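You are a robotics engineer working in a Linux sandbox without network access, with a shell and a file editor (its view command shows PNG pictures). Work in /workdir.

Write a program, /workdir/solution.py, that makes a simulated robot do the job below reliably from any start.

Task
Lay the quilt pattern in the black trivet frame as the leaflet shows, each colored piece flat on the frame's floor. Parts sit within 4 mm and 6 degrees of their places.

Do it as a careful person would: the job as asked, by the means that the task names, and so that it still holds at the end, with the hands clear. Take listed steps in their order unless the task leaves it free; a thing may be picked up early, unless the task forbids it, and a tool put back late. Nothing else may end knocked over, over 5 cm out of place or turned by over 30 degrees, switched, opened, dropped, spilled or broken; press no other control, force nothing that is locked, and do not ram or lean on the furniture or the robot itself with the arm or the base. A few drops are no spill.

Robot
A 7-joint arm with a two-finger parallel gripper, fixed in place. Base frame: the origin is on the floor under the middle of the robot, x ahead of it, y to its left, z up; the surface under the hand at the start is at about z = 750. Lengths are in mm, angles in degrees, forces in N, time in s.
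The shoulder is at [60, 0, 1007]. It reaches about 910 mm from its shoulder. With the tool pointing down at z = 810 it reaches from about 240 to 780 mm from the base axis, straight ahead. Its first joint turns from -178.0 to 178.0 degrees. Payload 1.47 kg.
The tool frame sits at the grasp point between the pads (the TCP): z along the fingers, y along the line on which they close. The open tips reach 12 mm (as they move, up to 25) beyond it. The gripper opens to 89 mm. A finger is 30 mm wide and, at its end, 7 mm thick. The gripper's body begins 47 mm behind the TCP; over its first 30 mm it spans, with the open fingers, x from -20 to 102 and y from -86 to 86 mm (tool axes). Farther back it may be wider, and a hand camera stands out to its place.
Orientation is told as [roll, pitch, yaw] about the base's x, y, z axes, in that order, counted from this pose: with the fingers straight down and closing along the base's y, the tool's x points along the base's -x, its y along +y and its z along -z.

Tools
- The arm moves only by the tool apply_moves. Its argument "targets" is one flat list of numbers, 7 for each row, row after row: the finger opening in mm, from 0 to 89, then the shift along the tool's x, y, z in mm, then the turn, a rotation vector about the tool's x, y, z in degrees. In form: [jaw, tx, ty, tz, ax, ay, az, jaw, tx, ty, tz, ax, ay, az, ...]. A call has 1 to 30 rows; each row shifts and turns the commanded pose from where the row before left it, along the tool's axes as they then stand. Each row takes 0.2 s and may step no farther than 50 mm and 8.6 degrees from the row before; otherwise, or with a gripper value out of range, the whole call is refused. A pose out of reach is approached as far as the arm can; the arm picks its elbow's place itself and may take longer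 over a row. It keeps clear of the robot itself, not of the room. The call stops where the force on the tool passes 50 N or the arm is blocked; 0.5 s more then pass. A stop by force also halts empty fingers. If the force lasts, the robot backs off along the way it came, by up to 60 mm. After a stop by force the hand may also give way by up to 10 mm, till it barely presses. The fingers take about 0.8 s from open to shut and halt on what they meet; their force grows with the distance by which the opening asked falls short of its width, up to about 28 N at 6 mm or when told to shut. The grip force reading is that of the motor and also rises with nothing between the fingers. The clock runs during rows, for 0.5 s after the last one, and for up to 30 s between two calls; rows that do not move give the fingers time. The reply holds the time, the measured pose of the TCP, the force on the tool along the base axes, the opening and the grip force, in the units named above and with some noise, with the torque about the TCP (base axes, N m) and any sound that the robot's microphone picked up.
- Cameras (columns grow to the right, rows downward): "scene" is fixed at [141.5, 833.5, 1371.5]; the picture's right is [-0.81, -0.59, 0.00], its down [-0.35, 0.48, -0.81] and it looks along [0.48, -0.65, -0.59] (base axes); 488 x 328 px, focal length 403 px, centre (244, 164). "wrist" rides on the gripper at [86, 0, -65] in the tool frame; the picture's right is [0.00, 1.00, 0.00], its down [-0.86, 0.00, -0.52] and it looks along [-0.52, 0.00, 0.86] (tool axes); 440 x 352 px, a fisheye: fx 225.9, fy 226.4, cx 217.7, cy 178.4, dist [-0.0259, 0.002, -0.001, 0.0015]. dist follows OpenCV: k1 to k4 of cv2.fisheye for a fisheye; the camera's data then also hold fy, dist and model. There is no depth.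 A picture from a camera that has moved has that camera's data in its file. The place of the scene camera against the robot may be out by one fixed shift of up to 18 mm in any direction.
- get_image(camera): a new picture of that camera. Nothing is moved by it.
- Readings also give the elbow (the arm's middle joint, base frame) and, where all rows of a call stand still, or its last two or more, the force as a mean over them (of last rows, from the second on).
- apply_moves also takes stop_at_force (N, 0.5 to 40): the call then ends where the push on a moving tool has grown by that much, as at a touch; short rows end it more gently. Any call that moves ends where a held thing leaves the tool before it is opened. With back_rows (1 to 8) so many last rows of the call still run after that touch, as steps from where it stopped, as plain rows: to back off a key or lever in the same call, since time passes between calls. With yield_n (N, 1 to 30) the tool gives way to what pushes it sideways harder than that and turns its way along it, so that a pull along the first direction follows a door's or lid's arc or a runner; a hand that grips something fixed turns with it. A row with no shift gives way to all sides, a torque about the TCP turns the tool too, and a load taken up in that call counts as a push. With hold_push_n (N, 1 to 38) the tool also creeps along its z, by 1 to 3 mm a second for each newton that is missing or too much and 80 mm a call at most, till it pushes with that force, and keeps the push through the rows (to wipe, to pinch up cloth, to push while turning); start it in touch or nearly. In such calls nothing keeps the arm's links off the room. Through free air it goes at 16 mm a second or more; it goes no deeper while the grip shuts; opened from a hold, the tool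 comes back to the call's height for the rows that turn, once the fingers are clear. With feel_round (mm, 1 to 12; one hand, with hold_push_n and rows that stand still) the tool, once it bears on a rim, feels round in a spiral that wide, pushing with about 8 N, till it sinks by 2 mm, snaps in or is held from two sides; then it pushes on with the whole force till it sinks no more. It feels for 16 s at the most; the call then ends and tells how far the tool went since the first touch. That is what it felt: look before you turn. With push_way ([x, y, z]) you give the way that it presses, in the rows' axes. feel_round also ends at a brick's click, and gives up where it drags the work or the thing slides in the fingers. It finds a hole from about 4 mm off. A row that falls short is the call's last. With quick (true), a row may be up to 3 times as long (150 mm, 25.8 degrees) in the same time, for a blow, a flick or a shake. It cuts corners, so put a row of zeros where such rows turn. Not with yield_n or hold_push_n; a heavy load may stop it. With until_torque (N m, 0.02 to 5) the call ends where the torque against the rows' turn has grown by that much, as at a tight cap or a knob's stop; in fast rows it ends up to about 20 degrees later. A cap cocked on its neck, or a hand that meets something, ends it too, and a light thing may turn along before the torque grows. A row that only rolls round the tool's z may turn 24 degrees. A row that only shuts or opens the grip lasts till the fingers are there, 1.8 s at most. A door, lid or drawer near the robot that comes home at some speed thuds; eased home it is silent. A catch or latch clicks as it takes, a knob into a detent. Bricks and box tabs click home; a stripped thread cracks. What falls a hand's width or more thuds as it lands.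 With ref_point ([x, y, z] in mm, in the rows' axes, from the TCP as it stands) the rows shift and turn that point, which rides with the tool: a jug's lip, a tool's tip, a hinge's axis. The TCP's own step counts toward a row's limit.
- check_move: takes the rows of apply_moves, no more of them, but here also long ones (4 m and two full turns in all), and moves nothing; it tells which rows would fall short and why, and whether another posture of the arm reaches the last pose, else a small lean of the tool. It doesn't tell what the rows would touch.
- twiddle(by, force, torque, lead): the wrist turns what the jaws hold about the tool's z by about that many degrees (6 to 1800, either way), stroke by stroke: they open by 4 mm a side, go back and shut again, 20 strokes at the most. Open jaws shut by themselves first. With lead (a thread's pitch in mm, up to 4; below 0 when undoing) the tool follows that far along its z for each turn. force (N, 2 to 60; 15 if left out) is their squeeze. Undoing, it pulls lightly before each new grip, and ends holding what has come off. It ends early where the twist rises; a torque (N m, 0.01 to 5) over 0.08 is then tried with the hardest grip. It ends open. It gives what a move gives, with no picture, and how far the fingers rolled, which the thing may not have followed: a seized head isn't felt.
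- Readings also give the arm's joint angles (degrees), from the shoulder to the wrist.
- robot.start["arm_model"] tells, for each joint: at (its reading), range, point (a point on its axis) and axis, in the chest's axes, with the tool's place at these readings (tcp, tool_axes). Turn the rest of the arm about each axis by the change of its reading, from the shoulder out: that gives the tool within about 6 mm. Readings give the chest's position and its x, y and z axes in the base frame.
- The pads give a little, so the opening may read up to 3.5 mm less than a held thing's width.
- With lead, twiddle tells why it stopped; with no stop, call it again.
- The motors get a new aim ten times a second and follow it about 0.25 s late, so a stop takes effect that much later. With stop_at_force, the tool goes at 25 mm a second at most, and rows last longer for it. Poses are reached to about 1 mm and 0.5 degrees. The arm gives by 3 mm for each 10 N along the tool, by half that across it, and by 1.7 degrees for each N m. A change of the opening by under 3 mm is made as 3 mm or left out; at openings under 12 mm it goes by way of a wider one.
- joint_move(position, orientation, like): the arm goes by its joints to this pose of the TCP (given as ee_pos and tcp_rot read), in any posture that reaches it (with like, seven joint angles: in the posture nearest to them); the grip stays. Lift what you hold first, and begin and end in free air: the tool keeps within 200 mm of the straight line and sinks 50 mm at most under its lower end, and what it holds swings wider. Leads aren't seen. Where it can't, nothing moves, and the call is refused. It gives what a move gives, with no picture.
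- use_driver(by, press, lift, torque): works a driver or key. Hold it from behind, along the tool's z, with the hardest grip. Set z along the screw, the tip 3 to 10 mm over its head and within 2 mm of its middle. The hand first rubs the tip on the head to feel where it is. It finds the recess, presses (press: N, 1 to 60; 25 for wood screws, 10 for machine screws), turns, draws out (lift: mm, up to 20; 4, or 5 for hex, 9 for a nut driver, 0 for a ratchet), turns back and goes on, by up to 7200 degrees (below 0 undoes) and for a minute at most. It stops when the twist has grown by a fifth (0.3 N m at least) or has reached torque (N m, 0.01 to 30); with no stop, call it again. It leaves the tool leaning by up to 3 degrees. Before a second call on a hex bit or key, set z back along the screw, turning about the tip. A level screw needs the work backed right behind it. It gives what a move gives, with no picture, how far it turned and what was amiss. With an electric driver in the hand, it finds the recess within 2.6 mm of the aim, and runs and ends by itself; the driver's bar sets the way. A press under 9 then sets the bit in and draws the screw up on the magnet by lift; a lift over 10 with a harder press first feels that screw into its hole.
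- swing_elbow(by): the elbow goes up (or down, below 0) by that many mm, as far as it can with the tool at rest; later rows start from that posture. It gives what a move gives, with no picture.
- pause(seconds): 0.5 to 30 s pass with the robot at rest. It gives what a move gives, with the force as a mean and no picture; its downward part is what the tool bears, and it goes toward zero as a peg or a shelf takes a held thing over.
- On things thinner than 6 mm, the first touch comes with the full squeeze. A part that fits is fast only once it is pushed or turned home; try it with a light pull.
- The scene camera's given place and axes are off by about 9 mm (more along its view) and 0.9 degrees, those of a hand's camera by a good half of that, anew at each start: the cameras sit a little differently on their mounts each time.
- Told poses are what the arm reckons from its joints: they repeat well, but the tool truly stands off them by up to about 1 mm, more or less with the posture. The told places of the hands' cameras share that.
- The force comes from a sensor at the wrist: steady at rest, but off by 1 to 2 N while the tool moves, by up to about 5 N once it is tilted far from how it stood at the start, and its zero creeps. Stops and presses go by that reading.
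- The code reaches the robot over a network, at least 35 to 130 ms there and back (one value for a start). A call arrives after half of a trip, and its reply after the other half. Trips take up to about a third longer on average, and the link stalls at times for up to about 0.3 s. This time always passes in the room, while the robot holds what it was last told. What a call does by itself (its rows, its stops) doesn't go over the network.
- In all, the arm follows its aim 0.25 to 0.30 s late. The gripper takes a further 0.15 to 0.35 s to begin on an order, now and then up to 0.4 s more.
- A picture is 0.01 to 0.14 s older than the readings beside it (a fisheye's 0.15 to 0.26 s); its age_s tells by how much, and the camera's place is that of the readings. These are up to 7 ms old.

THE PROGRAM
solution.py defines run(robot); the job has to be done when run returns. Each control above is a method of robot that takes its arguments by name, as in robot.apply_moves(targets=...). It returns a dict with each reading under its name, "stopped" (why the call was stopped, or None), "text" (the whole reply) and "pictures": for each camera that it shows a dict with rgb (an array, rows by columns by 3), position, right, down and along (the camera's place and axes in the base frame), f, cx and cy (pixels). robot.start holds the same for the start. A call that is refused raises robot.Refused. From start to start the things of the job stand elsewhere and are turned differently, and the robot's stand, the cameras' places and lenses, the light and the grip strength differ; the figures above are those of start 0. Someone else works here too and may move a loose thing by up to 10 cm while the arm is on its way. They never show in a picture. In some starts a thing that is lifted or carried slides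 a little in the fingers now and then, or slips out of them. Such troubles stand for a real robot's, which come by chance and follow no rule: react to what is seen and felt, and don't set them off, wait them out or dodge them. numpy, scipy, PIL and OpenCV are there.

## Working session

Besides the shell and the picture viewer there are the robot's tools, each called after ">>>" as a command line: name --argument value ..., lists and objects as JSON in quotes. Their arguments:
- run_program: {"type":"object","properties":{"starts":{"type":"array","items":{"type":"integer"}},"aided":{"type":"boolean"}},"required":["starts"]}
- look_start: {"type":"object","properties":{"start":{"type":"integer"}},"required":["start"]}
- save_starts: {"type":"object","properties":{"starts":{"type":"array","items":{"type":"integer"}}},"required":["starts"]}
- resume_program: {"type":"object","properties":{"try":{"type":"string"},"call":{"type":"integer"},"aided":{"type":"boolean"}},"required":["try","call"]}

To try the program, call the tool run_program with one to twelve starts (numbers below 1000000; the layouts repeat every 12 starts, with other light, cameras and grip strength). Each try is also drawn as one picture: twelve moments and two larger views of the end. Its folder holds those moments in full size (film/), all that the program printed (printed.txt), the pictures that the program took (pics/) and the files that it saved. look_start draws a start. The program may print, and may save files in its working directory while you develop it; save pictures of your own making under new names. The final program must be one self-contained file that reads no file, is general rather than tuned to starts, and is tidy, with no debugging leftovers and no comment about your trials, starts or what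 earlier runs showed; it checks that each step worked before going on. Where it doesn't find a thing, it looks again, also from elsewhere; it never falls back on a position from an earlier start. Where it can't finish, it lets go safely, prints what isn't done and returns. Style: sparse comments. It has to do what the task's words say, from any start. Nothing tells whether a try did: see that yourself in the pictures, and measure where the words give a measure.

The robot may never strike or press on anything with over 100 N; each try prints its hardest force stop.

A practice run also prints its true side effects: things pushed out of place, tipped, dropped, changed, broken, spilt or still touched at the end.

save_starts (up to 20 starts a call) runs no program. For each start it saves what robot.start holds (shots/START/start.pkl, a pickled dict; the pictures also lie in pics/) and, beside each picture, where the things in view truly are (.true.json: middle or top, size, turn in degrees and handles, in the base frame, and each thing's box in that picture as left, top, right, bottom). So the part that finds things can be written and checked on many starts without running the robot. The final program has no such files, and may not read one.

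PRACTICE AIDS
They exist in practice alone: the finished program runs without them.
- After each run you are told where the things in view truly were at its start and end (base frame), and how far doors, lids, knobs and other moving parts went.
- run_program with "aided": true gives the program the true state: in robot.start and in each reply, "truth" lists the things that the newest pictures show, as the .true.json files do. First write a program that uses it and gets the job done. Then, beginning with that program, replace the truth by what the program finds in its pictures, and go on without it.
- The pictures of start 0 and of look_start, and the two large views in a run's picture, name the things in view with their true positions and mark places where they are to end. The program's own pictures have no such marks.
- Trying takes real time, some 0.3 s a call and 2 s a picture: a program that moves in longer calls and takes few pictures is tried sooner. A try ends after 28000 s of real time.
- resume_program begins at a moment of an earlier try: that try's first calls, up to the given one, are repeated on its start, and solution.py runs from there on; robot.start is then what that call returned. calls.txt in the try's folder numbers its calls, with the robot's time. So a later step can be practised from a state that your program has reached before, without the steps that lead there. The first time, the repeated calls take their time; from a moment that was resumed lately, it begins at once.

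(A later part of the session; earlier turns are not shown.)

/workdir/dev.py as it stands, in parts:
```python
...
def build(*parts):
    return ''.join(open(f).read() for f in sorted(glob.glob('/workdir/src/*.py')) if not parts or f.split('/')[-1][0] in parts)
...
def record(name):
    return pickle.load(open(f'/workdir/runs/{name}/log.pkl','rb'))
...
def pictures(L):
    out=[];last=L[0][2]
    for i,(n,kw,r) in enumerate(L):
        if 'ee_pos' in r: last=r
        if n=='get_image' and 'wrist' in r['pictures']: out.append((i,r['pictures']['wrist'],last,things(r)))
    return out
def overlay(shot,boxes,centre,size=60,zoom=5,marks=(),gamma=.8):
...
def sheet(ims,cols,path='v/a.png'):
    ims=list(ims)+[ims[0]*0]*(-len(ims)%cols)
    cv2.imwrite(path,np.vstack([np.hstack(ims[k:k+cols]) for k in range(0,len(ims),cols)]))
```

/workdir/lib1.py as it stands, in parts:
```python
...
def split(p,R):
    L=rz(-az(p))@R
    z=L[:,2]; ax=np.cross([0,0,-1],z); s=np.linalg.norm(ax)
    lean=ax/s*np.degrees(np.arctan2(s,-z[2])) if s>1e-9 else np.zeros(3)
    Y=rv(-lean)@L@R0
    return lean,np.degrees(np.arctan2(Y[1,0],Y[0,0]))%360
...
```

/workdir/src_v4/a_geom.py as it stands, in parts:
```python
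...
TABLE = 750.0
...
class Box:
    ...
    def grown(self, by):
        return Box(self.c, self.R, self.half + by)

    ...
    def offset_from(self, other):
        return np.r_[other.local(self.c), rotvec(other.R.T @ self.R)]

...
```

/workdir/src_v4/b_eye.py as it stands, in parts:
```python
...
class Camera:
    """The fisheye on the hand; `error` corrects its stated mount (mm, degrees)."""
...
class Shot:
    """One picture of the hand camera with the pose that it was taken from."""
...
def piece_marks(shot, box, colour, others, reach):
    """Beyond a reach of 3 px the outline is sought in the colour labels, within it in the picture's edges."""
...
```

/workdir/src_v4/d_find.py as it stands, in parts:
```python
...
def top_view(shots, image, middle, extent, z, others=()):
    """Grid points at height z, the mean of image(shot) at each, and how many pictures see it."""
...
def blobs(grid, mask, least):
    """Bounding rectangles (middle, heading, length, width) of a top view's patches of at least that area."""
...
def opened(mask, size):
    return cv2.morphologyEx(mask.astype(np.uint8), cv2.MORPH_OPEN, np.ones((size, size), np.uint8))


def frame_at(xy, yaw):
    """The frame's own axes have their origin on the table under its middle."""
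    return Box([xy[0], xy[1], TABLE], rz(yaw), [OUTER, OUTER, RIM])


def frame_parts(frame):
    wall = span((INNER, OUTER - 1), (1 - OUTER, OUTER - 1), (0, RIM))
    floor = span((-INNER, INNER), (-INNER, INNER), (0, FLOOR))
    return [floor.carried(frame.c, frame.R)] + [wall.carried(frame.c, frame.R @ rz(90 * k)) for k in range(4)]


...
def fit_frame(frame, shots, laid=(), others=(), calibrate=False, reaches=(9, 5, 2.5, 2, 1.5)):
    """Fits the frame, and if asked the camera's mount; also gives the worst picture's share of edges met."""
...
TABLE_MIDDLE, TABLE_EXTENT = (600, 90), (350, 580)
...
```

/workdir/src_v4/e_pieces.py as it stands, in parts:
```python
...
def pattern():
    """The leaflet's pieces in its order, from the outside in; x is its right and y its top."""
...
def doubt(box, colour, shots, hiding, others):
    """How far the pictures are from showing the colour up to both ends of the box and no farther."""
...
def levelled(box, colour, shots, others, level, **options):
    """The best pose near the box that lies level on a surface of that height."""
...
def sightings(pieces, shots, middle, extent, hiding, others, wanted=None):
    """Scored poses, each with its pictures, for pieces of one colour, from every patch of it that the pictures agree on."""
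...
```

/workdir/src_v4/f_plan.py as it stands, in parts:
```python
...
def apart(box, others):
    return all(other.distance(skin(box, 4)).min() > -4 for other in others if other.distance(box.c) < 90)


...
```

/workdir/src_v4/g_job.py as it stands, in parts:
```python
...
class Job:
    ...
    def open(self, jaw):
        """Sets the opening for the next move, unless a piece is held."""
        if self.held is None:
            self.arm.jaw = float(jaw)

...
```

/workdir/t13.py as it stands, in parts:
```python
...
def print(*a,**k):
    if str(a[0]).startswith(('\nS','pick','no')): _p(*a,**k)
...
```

```bash
cd /workdir && grep -n "laid pink 72" runs/022_start10/debug.txt | head -1 | cut -d: -f1 | xargs -I{} sh -c 'tail -n +{} runs/022_start10/debug.txt' | cut -c1-190 | head -110; ls runs/022_start10 runs/022_start10/film
```

```text
  frame 0.80 [-0.2  0.1] -0.12  laid pink 72 mm piece True score 1.45 along 1.2 across -0.4 twist 0.2 open -0.3 top 0.3 t 772.0
   see pink 56 mm piece 1.72 (array([ 662.8, -203.9,  764.4]), 4, 0) [1.72, 1.72]
pick pink 56 mm piece true True True lean [-0. -0.  0.] 203 jaw 30 fill 1.00 0.00
  width 15.7 True 17.4 err [ 0.2 -0.1  0.1] [0.0, 0.5, -0.3] held [-0.2 -0.  22.8]
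  held 0.88 0.92 [ 0.2  0.1  0.1 -0.   0.1  0.1]
  frame 0.86 [ 0.4 -0.1] -0.02  held 0.88 0.87 [ 0.1 -0.   0.1  0.   0.4  0. ]
  frame 0.78 [-0.3 -0.1] -0.12      [  1.2 -18.    9.4   1. ] True [  1.4 -17.5   9.4] [0.9 0.3 0.1]
      [  2.  -18.    9.4   1. ] True [  1.6 -17.5   9.7] [ 1.8 -0.3  0.2]
      [  2.8 -18.    9.4   1. ] True [  1.7 -17.5   9.6] [ 2.3 -0.1  0.3]
      [  2.3 -18.    8.7   0. ] True [  1.6 -17.8   9.4] [ 3.4 -0.3  1.1]
      [  1.8 -18.   -2.    0. ] False [  1.3 -17.5   0.4] [1.3 0.1 1.2]
  push 19.1 of 17.6 [-0.4  0.1 -0.2] [0.5, 1.2, -0.1] None
  press [0.7 0.5 0.3] [-1.2, 0.5, 4.8] way [-1.3 -3.8 -0. ] -> [0.9 2.2 0.4] [1.0, 2.6, 4.3]
  frame 0.77 [0. 0.] 0.27  laid pink 56 mm piece True score 1.64 along -1.4 across -0.3 twist -0.5 open -0.0 top 0.3 t 824.3
   see teal 56 mm piece 1.80 (array([504.7, 537.7, 756.3]), 15, 0) [1.8, 1.8]
pick teal 56 mm piece true True True lean [ 0.  0. -0.] 144 jaw 30 fill 1.00 0.00
  width 15.7 True 17.9 err [-0.5  0.3 -0.2] [0.1, 0.3, -0.1] held [ 0.4  0.  22.4]
  held 0.79 0.99 [-0.4  0.1  0.3  0.   0.9  0.1]
  frame 0.79 [0.1 0.6] -0.07  held 0.83 0.99 [ 0.1 -0.  -0.1  0.  -0.3 -0. ]
  frame 0.77 [-0.3 -0.2] -0.09      [  1.2 -18.    9.4   1. ] True [  0.7 -17.9   8.7] [ 0.1  0.1 -0.2]
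      [  2.  -18.    9.4   1. ] True [  1.7 -18.    8.9] [-0.2 -0.2 -0.1]
      [  2.8 -18.    9.4   1. ] True [  2.1 -18.2   9.1] [ 1.   0.  -0.1]
      [  3.6 -18.    9.4   1. ] True [  2.4 -18.2   9.3] [ 2.1 -0.5  0.3]
      [  4.4 -18.    9.4   1. ] True [  2.9 -18.1   9.5] [3.7 0.3 0.7]
      [  3.7 -18.    8.7   0. ] True [  2.4 -18.    8.9] [ 3.1 -0.5  0.6]
      [  3.2 -18.   -2.    0. ] False [  2.  -17.5   0.1] [1.6 0.2 0.2]
  push 19.6 of 18.1 [ 0.4 -0.2 -0.4] [-1.4, 1.1, -0.1] None
  press [ 0.1 -0.2  0.4] [-1.8, 0.2, 4.5] way [ 3.8 -1.3  0. ] -> [-0.8  0.5  0.5] [-2.3, 0.9, 4.4]
  frame 0.75 [ 0.2 -0.4] 0.14  laid teal 56 mm piece True score 1.60 along -0.9 across -0.3 twist 0.1 open -0.2 top 0.5 t 883.2
   see teal 40 mm piece 1.70 (array([744.3, 386. , 761.3]), 160, 11) [1.7, 1.69]
pick teal 40 mm piece true False False lean [-18. -23.   0.] 146 jaw 39 fill 1.00 0.00
  width 15.7 True 17.2 err [ 0.3  0.2 -0.1] [-0.2, 0.0, -0.1] held [-10.3   0.   23.5]
  set down False [374. 166. 781.] [-0.2 -1.9  0.8] [-0.3, 0.5, -0.4] [77.0, -0.3, -38.3, 158.5, -94.2, 32.7, 144.1]
  posture [77.7, -19.5, -32.5, 163.6, -79.7, 45.9, 128.6]
   see teal 40 mm piece 1.75 (array([380.7, 161.9, 756.3]), 162, 0) [1.75, 1.75]
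pick teal 40 mm piece true True True lean [ 0.  0. -0.] 135 jaw 30 fill 1.00 0.00
  width 15.7 True 16.9 err [0.1 0.2 0.3] [-0.2, 0.4, 0.0] held [ 0.   0.  22.9]
  held 0.82 0.58 [-0.6  0.  -0.4 -0.   0.5  0. ]
  frame 0.78 [ 0.  -0.1] -0.01  held 0.77 0.53 [-0.  -0.   0.1 -0.   0.9 -0. ]
  frame 0.73 [0.3 0.2] 0.04      [  1.2 -18.    9.4   1. ] True [  0.5 -18.6   9.4] [ 0.4 -0.1  0.6]
      [  2.  -18.    9.4   1. ] True [  0.7 -18.5   9.3] [ 2.  -0.3  1. ]
      [  2.8 -18.    9.4   1. ] True [  1.  -18.6   9.3] [ 2.7 -0.6  1.3]
      [  2.3 -18.    8.7   0. ] True [  1.  -18.4   7.6] [ 3.  -0.2  0.9]
      [  1.8 -18.   -2.    0. ] False [  0.9 -17.9  -0.1] [ 2.3 -0.1  0.5]
  push 19.0 of 17.9 [-0.1  0.  -0. ] [-0.1, 0.1, 0.0] None
  press [-0.  -0.4  0.4] [-1.5, 0.0, 4.6] way [1.2 3.8 0. ] -> [ 0.4 -1.7  0.7] [-1.9, -2.0, 4.7]
  frame 0.78 [-0.6 -0.1] -0.03  laid teal 40 mm piece True score 1.54 along -0.9 across -0.3 twist -0.9 open 0.0 top 0.7 t 972.3
   see yellow 40 mm piece 1.73 (array([ 723.4, -100.2,  764.4]), 20, 0) [1.73, 1.73]
pick yellow 40 mm piece true True True lean [-0.  0.  0.] 29 jaw 30 fill 1.00 0.00
  width 15.7 True 17.5 err [-0.2 -0.1 -0.2] [0.2, 0.4, 0.0] held [-0.4  0.  25.9]
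  held 0.89 0.79 [ 0.2 -0.1  0.2  0.   0.9 -0. ]
  frame 0.79 [0.6 0.3] -0.12  held 0.90 0.84 [ 0.1  0.   0.1 -0.   0.2  0. ]
  frame 0.74 [-0.4 -0.6] 0.09      [ 1.2 -2.5  9.4  1. ] True [ 1.9 -3.1  9. ] [0.2 0.6 0.4]
      [ 2.  -2.5  9.4  1. ] True [ 2.2 -3.4  9. ] [1.6 0.1 0.8]
      [ 2.8 -2.5  9.4  1. ] True [ 2.5 -3.4  9.1] [2.2 0.2 1.5]
      [ 3.6 -2.5  9.4  1. ] True [ 2.5 -3.2  9.1] [3.2 0.7 1.4]
      [ 3.  -2.5  8.7  0. ] True [ 2.6 -3.4  8.6] [2.9 1.6 0.5]
      [ 2.5 -2.5  3.9  0. ] False [ 2.1 -3.6  6.9] [2.6 0.5 3.8]
  push 4.0 of 3.0 [ 0.4  0.6 -0.1] [0.0, 0.3, -0.2] None
  press [0.2 0.5 0.1] [-1.4, 0.3, 4.3] way [-3.8  1.2 -0. ] -> [ 0.8 -0.4  0.5] [1.6, -0.6, 2.5]
  frame 0.81 [-0.  -0.1] 0.08  laid yellow 40 mm piece True score 1.63 along 0.8 across -0.8 twist -0.7 open -0.6 top 0.4 t 1034.7
   see yellow 24 mm piece 1.70 (array([486.1, 281. , 764.4]), -174, 0) [1.7, 1.7]
pick yellow 24 mm piece true True True lean [ 0.  0. -0.] 153 jaw 30 fill 1.00 0.00
  width 15.7 True 17.4 err [0.2 0.3 0.3] [-0.2, 0.2, -0.4] held [-0.2  0.  26.4]
  held 0.74 1.00 [-0.7 -0.  -0.2  0.   0.5  0. ]
  frame 0.76 [0.3 0.6] -0.14  held 0.84 1.00 [-0.1 -0.  -0.1  0.   0.4  0. ]
  frame 0.79 [ 0.1 -0.3] -0.09      [ 1.2 -2.5  9.4  1. ] True [ 1.7 -1.8  9. ] [ 0.1  0.3 -0. ]
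      [ 2.  -2.5  9.4  1. ] True [ 2.4 -2.2  8.9] [0.3 0.2 0.1]
      [ 2.8 -2.5  9.4  1. ] True [ 2.4 -2.2  8.9] [ 0.1  0.3 -0. ]
      [ 3.6 -2.5  9.4  1. ] True [ 2.9 -2.3  9.1] [ 1.5  0.2 -0. ]
      [ 4.4 -2.5  9.4  1. ] True [ 3.2 -2.5  9.5] [2.4 0.3 0.2]
      [ 3.9 -2.5  8.7  0. ] True [ 3.3 -2.   8.3] [ 2.7 -0.3  0.9]
      [ 3.4 -2.5  2.8  0. ] False [ 2.6 -2.5  5.9] [2.  0.1 0.9]
  press [0.  0.6 0.4] [-1.2, -0.1, 4.2] way [-2.  -5.9 -0. ] -> [0.5 1.7 0.5] [0.8, 1.7, 3.0]
  frame 0.76 [-0.4  0.1] 0.02  laid yellow 24 mm piece True score 1.73 along -0.8 across -0.8 twist -0.1 open -0.8 top 0.5 t 1082.7
   see red 24 mm piece 1.75 (array([ 503.8, -289.5,  764.3]), 95, 0) [1.75, 1.75]
pick red 24 mm piece true True True lean [ 0. -0.  0.] 128 jaw 38 fill 1.00 0.00
  width 23.7 True 18.1 err [ 0.1 -0.4  0.3] [-0.3, -0.3, -0.2] held [-0.4 -0.  26.4]
  held 0.61 0.80 [-0.9 -0.  -0.5  0.  -0.2  0. ]
  frame 0.81 [ 0.4 -0.5] 0.11  held 0.79 0.84 [ 0.2 -0.  -0.1  0.1  1.1  0.1]
  frame 0.74 [-0.3  0.8] -0.23      [ 1.2 -2.5  9.4  1. ] True [ 0.9 -2.   9.1] [ 0.  -0.1 -0.2]
      [ 2.  -2.5  9.4  1. ] True [ 2.1 -2.   9.2] [ 0.2  0.2 -0.3]
      [ 2.8 -2.5  9.4  1. ] True [ 2.  -1.9  9.3] [ 0.2  0.2 -0.1]
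      [ 3.6 -2.5  9.4  1. ] True [ 2.6 -2.   9.6] [ 1.6 -0.1 -0.1]
      [ 4.4 -2.5  9.4  1. ] True [ 2.9 -2.1  9.8] [ 2.6 -0.1 -0.2]
      [3.9 1.2 9.4 1. ] True [ 3.   0.  10.2] [2.6 0.9 0.8]
      [3.9 2.  9.4 1. ] True [2.8 1.5 9.8] [2.4 0.7 0.8]
      [3.9 2.8 9.4 1. ] True [ 2.9  3.1 10. ] [2.  1.  0.7]
      [3.9 3.6 9.4 1. ] True [ 2.8  3.2 10. ] [2.1 1.1 0.8]
      [3.9 4.4 9.4 1. ] True [ 2.9  4.  10.3] [1.4 1.8 1.4]
      [3.9 5.2 9.4 1. ] True [ 2.9  4.6 10.5] [2.4 3.1 1.5]
      [3.9 4.6 8.7 0. ] True [ 3.   4.  11.6] [1.  2.4 4.7]
      [3.4 4.1 2.6 0. ] True [2.2 2.2 8.2] [0.5 3.4 5.6]
  held 0.54 0.89 [-0.5  0.   0.1 -0.1  0.3 -0.1]
  frame 0.80 [ 0.3 -0.5] 0.31  held 0.71 0.88 [-0.  -0.   0.  -0.1  0.3 -0.1]
  frame 0.75 [-0.1  0.2] -0.1  CAUGHT going in [-2.2 -2.5 13.8] stopped in row 4: the force on the tool changed by as much as was asked; the commanded pose now lies on the row's line, as far
  held 0.73 0.93 [-0.5 -0.  -0.2 -0.1  0.4 -0.1]
  frame 0.78 [0.3 0. ] 0.04  held 0.78 0.91 [ 0.2 -0.   0.  -0.1  0.2 -0.1]
  frame 0.74 [0.  0.1] 0.02  CAUGHT going in [-2.3 -2.1 16.3] stopped in row 4: the force on the tool changed by as much as was asked; the commanded pose now lies on the row's line, as far a
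  set down False [378. 122. 783.] [-0.4 -0.3 -0.8] [-0.4, 0.1, -0.6] [10.7, -2.8, 10.4, 157.1, 2.0, 23.7, -1.9]
   see red 24 mm piece 1.70 (array([379.1, 122.4, 756.4]), 111, 0) [1.7, 1.7]
pick red 24 mm piece true True True lean [-0.  0.  0.] 90 jaw 38 fill 1.00 0.00
  width 23.7 True 17.6 err [0.1 0.  0.4] [-0.1, 0.2, 0.0] held [ 0.1  0.  26.4]
  held 0.63 0.76 [-0.8 -0.  -0.5  0.  -0.2  0. ]
  frame 0.80 [ 0.1 -0.3] 0.0  held 0.82 0.72 [ 0.3 -0.  -0.1  0.   0.7  0. ]
  frame 0.75 [-0.3 -0. ] -0.15  CAUGHT going in [-1.9 -1.1 13.3] stopped in row 4: the force on the tool changed by as much as was asked; the commanded pose now lies on the row's line, as fa
  held 0.70 0.77 [-0.7 -0.  -0.4  0.   0.2  0. ]
  frame 0.76 [0.4 0. ] 0.16  held 0.89 0.78 [ 0.3  0.   0.  -0.   0.8 -0. ]
  frame 0.74 [-0.5 -0.1] -0.02  CAUGHT going in [-2.7 -2.  15.3] stopped in row 4: the force on the tool changed by as much as was asked; the commanded pose now lies on the row's line, as fa
  held 0.76 0.78 [-0.7 -0.  -0.6  0.   0.3  0. ]
runs/022_start10:
calls.txt
debug.txt
film
film.png
log.pkl
pics
printed.txt
solution.py

runs/022_start10/film:
00_0s.png
01_37s.png
02_98s.png
03_137s.png
04_217s.png
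05_301s.png
06_464s.png
07_637s.png
08_785s.png
09_919s.png
10_1129s.png
11_1284s.png
```

```bash
cd /workdir && tail -52 runs/022_start10/debug.txt | cut -c1-150; python3 - <<'E'
from dev import *
import re
exec(build())
ims=[]
for run,times in (('022_start10',(1082,1130,1284)),('022_start9',(493,499,506))):
    L=record(run);P=pictures(L);T=open(f'runs/{run}/debug.txt').read()
    cam=Camera(L[0][2]); cam.error=np.array([float(x) for x in re.findall(r'calibrated \S+ \[([^\]]*)\]',T)[-1].split()])
    c=[float(x) for x in re.findall(r'calibrated \S+ \[[^\]]*\] \[([^\]]*)\]',T)[-1].split()]
    for t in times:
        i,p,r,_=min(P,key=lambda x:abs(x[2]['clock']-t)); s=Shot(cam,p,r)
        ims.append(overlay(s,[],np.add(c,[0,0,18]),size=130,zoom=2))
sheet(ims,3)
E
```

```text
  frame 0.74 [-0.5 -0.1] -0.02  CAUGHT going in [-2.7 -2.  15.3] stopped in row 4: the force on the tool changed by as much as was asked; the commande
  held 0.76 0.78 [-0.7 -0.  -0.6  0.   0.3  0. ]
  frame 0.79 [0.1 0.3] 0.02  held 0.98 0.79 [ 0.3  0.   0.2 -0.   0.4 -0. ]
  frame 0.73 [ 0.2 -0.2] -0.14  CAUGHT going in [-2.7 -2.3 11.7] stopped in row 4: the force on the tool changed by as much as was asked; the commande
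  set down False [378. 122. 784.] [-0.5 -0.2 -1.2] [-0.3, 0.3, 0.1] [-2.9, -3.2, 24.5, 157.3, 3.9, 23.8, -2.8]
   see red 24 mm piece 1.66 (array([378.3, 122.7, 756.3]), -159, 0) [1.66, 1.64]
pick red 24 mm piece true True True lean [-0.  0.  0.] 180 jaw 38 fill 0.95 0.00
  width 23.7 True 18.0 err [-0.4 -0.9  1. ] [0.1, 0.5, 0.1] held [ 0.7 -0.  27.1]
  held 0.62 0.73 [-1.3 -0.  -0.5  0.  -0.4  0. ]
  frame 0.80 [-0.3  0.2] 0.18  held 0.80 0.71 [ 0.3 -0.  -0.  -0.   0.7 -0. ]
  frame 0.76 [-0.  -0.1] -0.19      [ 1.2 -2.5  9.4  1. ] True [ 0.4 -1.9  9.7] [ 0.2 -0.2  0.5]
      [ 2.  -2.5  9.4  1. ] True [ 1.4 -2.3  9.7] [ 0.2 -0.3  0.3]
      [ 2.8 -2.5  9.4  1. ] True [ 2.4 -2.1  9.8] [ 0.1 -0.3  0.3]
      [ 3.6 -2.5  9.4  1. ] True [ 2.7 -2.  10. ] [ 1.9 -0.7  0.6]
      [ 4.4 -2.5  9.4  1. ] True [ 3.  -1.7  9.6] [3.1 0.3 1. ]
      [3.8 1.2 9.4 1. ] True [3.2 1.7 9.3] [3.  0.4 1. ]
      [3.8 2.  9.4 1. ] True [2.9 2.9 9.1] [2.3 0.2 0.9]
      [3.8 2.8 9.4 1. ] True [3.2 3.5 9.5] [2.9 0.2 0.8]
      [3.8 3.6 9.4 1. ] True [2.8 4.3 9.7] [2.4 0.1 0.8]
      [3.8 4.4 9.4 1. ] True [ 3.1  4.9 10.1] [2.8 0.5 0.9]
      [3.8 5.2 9.4 1. ] True [3.1 5.3 9.7] [1.9 1.3 2.1]
      [3.8 4.9 8.7 0. ] True [ 3.2  5.3 12. ] [1.5 1.  7. ]
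      [3.3 4.4 1.9 0. ] False [2.7 5.4 9.3] [1.1 0.9 2.9]
  held 0.47 0.88 [-1.6  0.   0.1 -0.1  0.1 -0.1]
  frame 0.72 [-0.3  0.3] 0.13  held 0.47 0.90 [ 0.   0.  -0.1 -0.1 -0.1 -0.1]
  frame 0.73 [ 0.5 -0.3] -0.11      [ 1.2 -2.5  9.4  1. ] True [-0.7 -2.5  9.2] [3.9 0.1 2.5]
      [0.4 1.2 9.4 1. ] True [-0.6  0.6  8.7] [3.3 1.3 1.7]
      [0.4 2.  9.4 1. ] True [-0.6  0.7  8.8] [2.1 0.9 0.8]
      [0.4 2.8 9.4 1. ] True [-0.6  1.8  9. ] [2.5 1.  1. ]
      [0.4 3.6 9.4 1. ] True [-0.6  2.   8.8] [2.8 0.9 1.6]
      [0.4 4.4 9.4 1. ] True [-0.9  2.6  8.9] [3.8 2.3 2.4]
      [0.4 3.9 8.7 0. ] True [-0.5  2.5  8.3] [3.1 1.4 2. ]
      [-0.1  3.4  1.9  0. ] False [-0.8  1.9  4.7] [2.7 1.8 2.2]
  press [ 0.5 -0.4  0.4] [-1.4, -0.1, 4.5] way [-0.  0. -0.] -> [ 0.5 -0.4  0.4] [-1.3, -0.3, 4.3]
  frame 0.67 [-0.4 -0.1] 0.17  laid red 24 mm piece True score 1.56 along 0.8 across 0.0 twist -0.7 open 0.1 top 0.4 t 1276.0
  frame 0.74 [0.3 0.2] -0.05  check purple 152 mm piece 1.00
  check purple 136 mm piece 1.00
  check orange 136 mm piece 1.00
  check orange 120 mm piece 1.00
  check green 120 mm piece 0.99
  check green 104 mm piece 0.98
  check cream 104 mm piece 0.98
  check cream 88 mm piece 0.92
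  check blue 88 mm piece 1.00
  check blue 72 mm piece 1.00
  check pink 72 mm piece 0.97
  check pink 56 mm piece 0.80
  check teal 56 mm piece 0.98
  check teal 40 mm piece 0.99
  check yellow 40 mm piece 0.98
  check yellow 24 mm piece 0.94
  check red 24 mm piece 0.95
```

View /workdir/v/a.png

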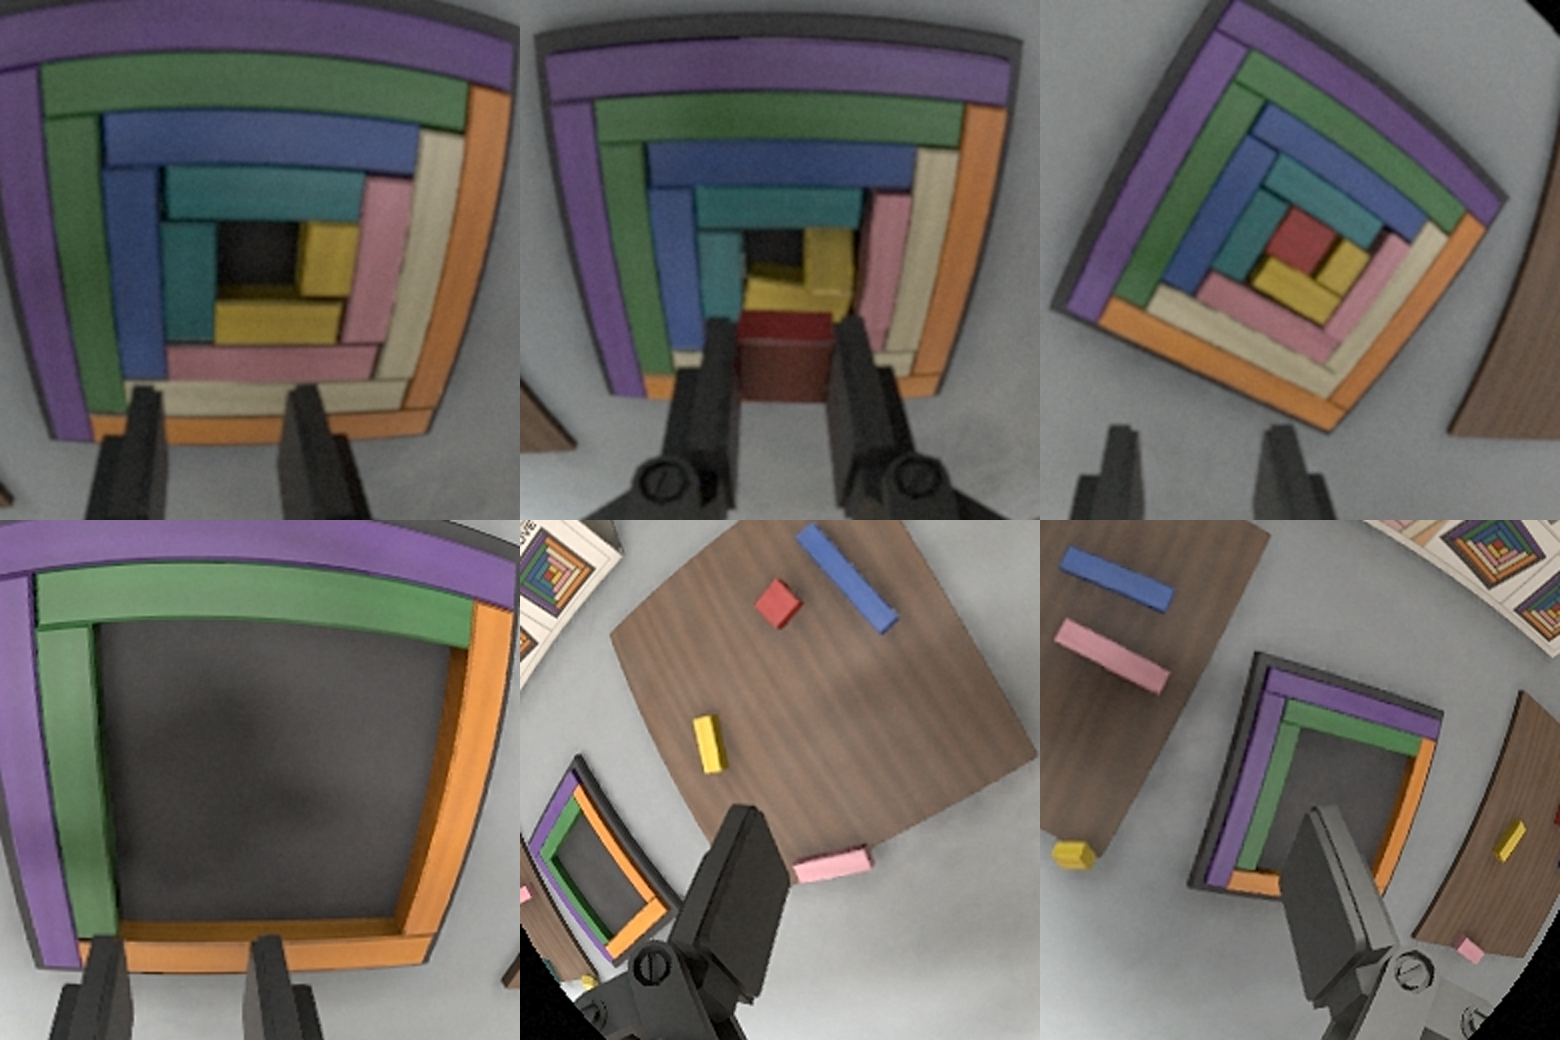

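```bash
cd /workdir && cat replay.py; cat > t24.py <<'E'
from dev import *
import re
exec(build())
log=lambda *a,**k:None
run='022_start9'
L=record(run);P=pictures(L);T=open(f'runs/{run}/debug.txt').read()
cam=Camera(L[0][2]); cam.error=np.array([float(x) for x in re.findall(r'calibrated \S+ \[([^\]]*)\]',T)[-1].split()])
m=re.findall(r'calibrated \S+ \[[^\]]*\] \[([^\]]*)\] (\S+)',T)[-1]
frame=frame_at([float(x) for x in m[0].split()],float(m[1]))
shots=[Shot(cam,p,r) for i,p,r,_ in P if 490<r['clock']<493.5]
pcs=pattern(); frame,sh=fit_frame(frame,shots,pcs[:5]); print(len(shots),sh)
others=frame_parts(frame)+[p.home(frame) for p in pcs[:5]]
home=pcs[5].home(frame); ims=[]
for rs in ((9,),(9,6),(9,6,4),(9,6,4,2.5,2,1.5),(2.5,2,1.5)):
    sc,b=levelled(home,'green',shots,others,756,reaches=rs); print(rs,round(sc,2),b.offset_from(home))
for s in shots:
    ims.append(overlay(s,[home],home.c,size=130,zoom=3,marks=[piece_marks(s,home,'green',others,9)]))
sheet(ims,2)
E
python3 t24.py
```

```text
from dev import *
import sys
class Done(Exception): pass
class Fake:
    class Refused(Exception): pass
    def __init__(s,L): s.L=L;s.k=0;s.start=L[0][2];s.last=s.start
    def __getattr__(s,name):
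        def call(**kw):
            if s.k+1>=len(s.L): raise Done
            if name=='get_image':
                while s.L[s.k+1][0]!='get_image':
                    s.k+=1
                    if s.k+1>=len(s.L): raise Done
                s.k+=1;return s.L[s.k][2]
            if s.L[s.k+1][0]!='get_image': s.k+=1;s.last=s.L[s.k][2]
            return s.last
        return call
if __name__=='__main__':
    exec(build()); log=print
    try: run(Fake(record(sys.argv[1])))
    except Done: print('end of log')
2 0.7845528455284553
(9,) 1.39 [ 7.28 -0.22  0.01  0.   -0.   -0.35]
(9, 6) 1.38 [ 9.97 -0.29  0.01  0.   -0.   -0.23]
(9, 6, 4) 1.39 [11.25 -0.27  0.    0.    0.   -0.14]
(9, 6, 4, 2.5, 2, 1.5) 1.56 [10.07  0.07 -0.    0.    0.   -0.13]
(2.5, 2, 1.5) 1.67 [-0.39  0.14 -0.    0.    0.   -0.19]
```

View /workdir/v/a.png

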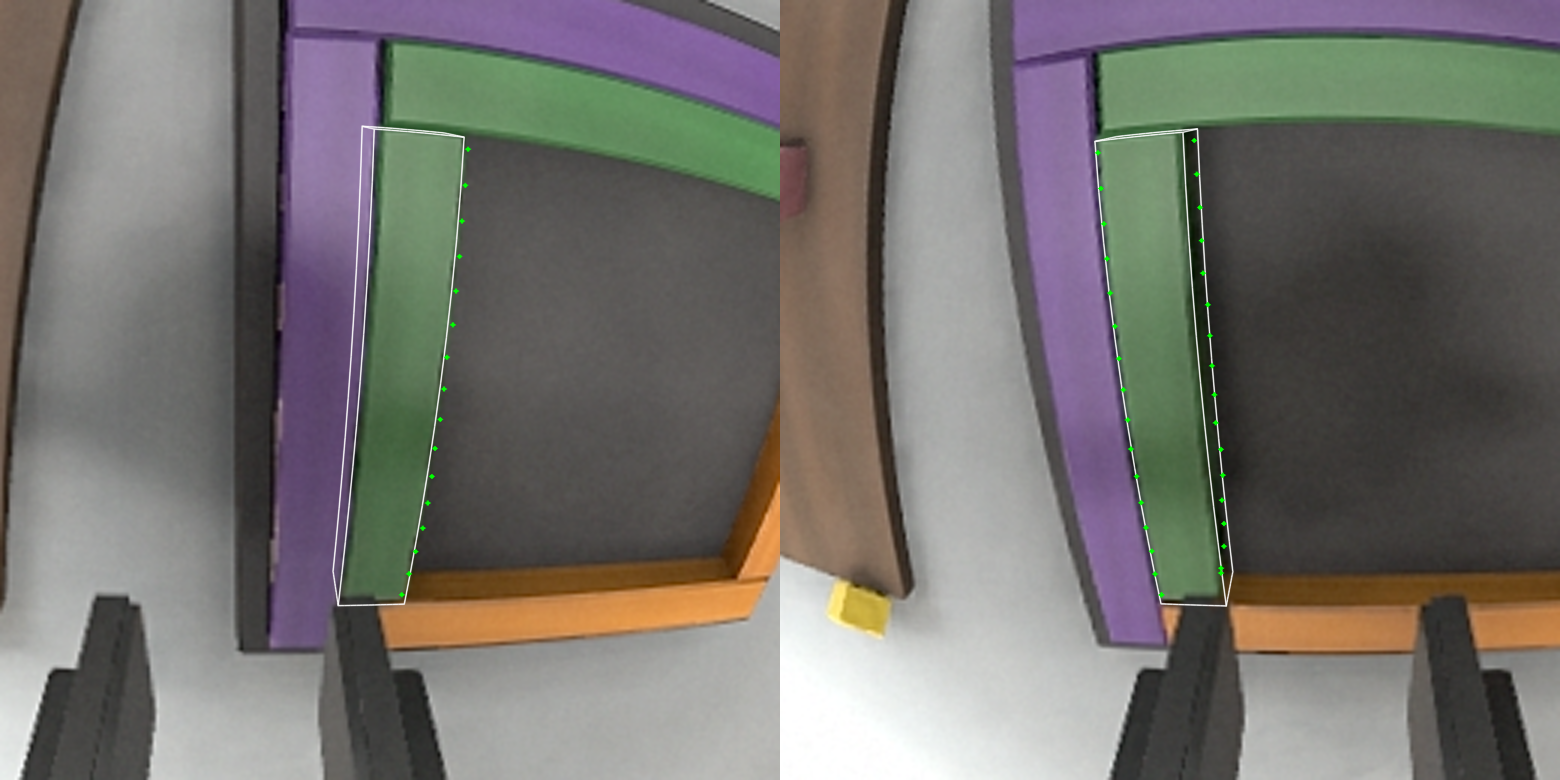

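```bash
cd /workdir && cat > t25.py <<'E'
from dev import *
import re
exec(build())
log=lambda *a,**k:None
run='022_start9'
L=record(run);P=pictures(L);T=open(f'runs/{run}/debug.txt').read()
cam=Camera(L[0][2]); cam.error=np.array([float(x) for x in re.findall(r'calibrated \S+ \[([^\]]*)\]',T)[-1].split()])
m=re.findall(r'calibrated \S+ \[[^\]]*\] \[([^\]]*)\] (\S+)',T)[-1]
frame=frame_at([float(x) for x in m[0].split()],float(m[1]))
print([r['clock'] for i,p,r,_ in P if r['clock']>490])
pcs=pattern()
later=[Shot(cam,p,r) for i,p,r,_ in P if r['clock']>493.5]
others=frame_parts(frame)+[p.home(frame) for p in pcs[:5]]
home=pcs[5].home(frame); hiding=[pcs[4].home(frame).grown(2.5)]
for shots,mid,ext in ((later[:2],home.c[:2],(190,190)),(later[2:4],home.c[:2],(190,190)),(later[4:14],TABLE_MIDDLE,TABLE_EXTENT)):
    mask=False
    for z in (13,24):
        grid, share, count = top_view(shots, lambda s: opened(s.mask('green'), 3), mid, ext, TABLE + z, hiding)
        mask = mask | opened((share > 0.6) & (count > 1), 3)
    print([(xy.round(),round(yaw),round(l),round(w)) for xy,yaw,l,w in blobs(grid,mask,110)], home.c)
    for pc,sc,b,near in sightings([pcs[5]],shots,mid,ext,hiding,others,pcs[5]):
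        print('  ',round(sc,2),b.offset_from(home),apart(b,[p.home(frame) for p in pcs[:5]]),doubt(b,'green',near,hiding,others))
E
python3 t25.py
```

```text
[491.5, 493.0, 494.5, 496.0, 499.6, 501.6, 503.7, 505.8, 507.9, 510.0, 511.9, 513.8, 515.7, 517.5, 521.5, 523.6, 525.7, 527.8, 529.9, 532.0, 533.9, 535.8, 537.7, 539.6, 543.3, 545.2, 547.1, 549.0, 550.9, 553.0, 554.9, 556.8, 558.6, 560.5, 564.3, 566.1, 568.0, 569.9, 571.8, 573.9, 575.8, 577.7, 579.6, 581.5, 585.3, 587.1, 589.0, 590.9, 592.8, 594.9, 596.8, 598.7, 600.6, 602.5]
[(array([626.,  87.]), 100, 113, 113)] [605.15 133.36 762.35]
[(array([644.,  88.]), 100, 129, 71)] [605.15 133.36 762.35]
[(array([622.,  86.]), 10, 118, 115), (array([886., 151.]), 86, 45, 19)] [605.15 133.36 762.35]
   0.46 [268.1  -54.94  18.9   29.28  32.03  63.13] True 1.329268292682927
   0.41 [277.78   5.92  12.54  68.87  54.98  71.12] True 1.0240576496674056
```

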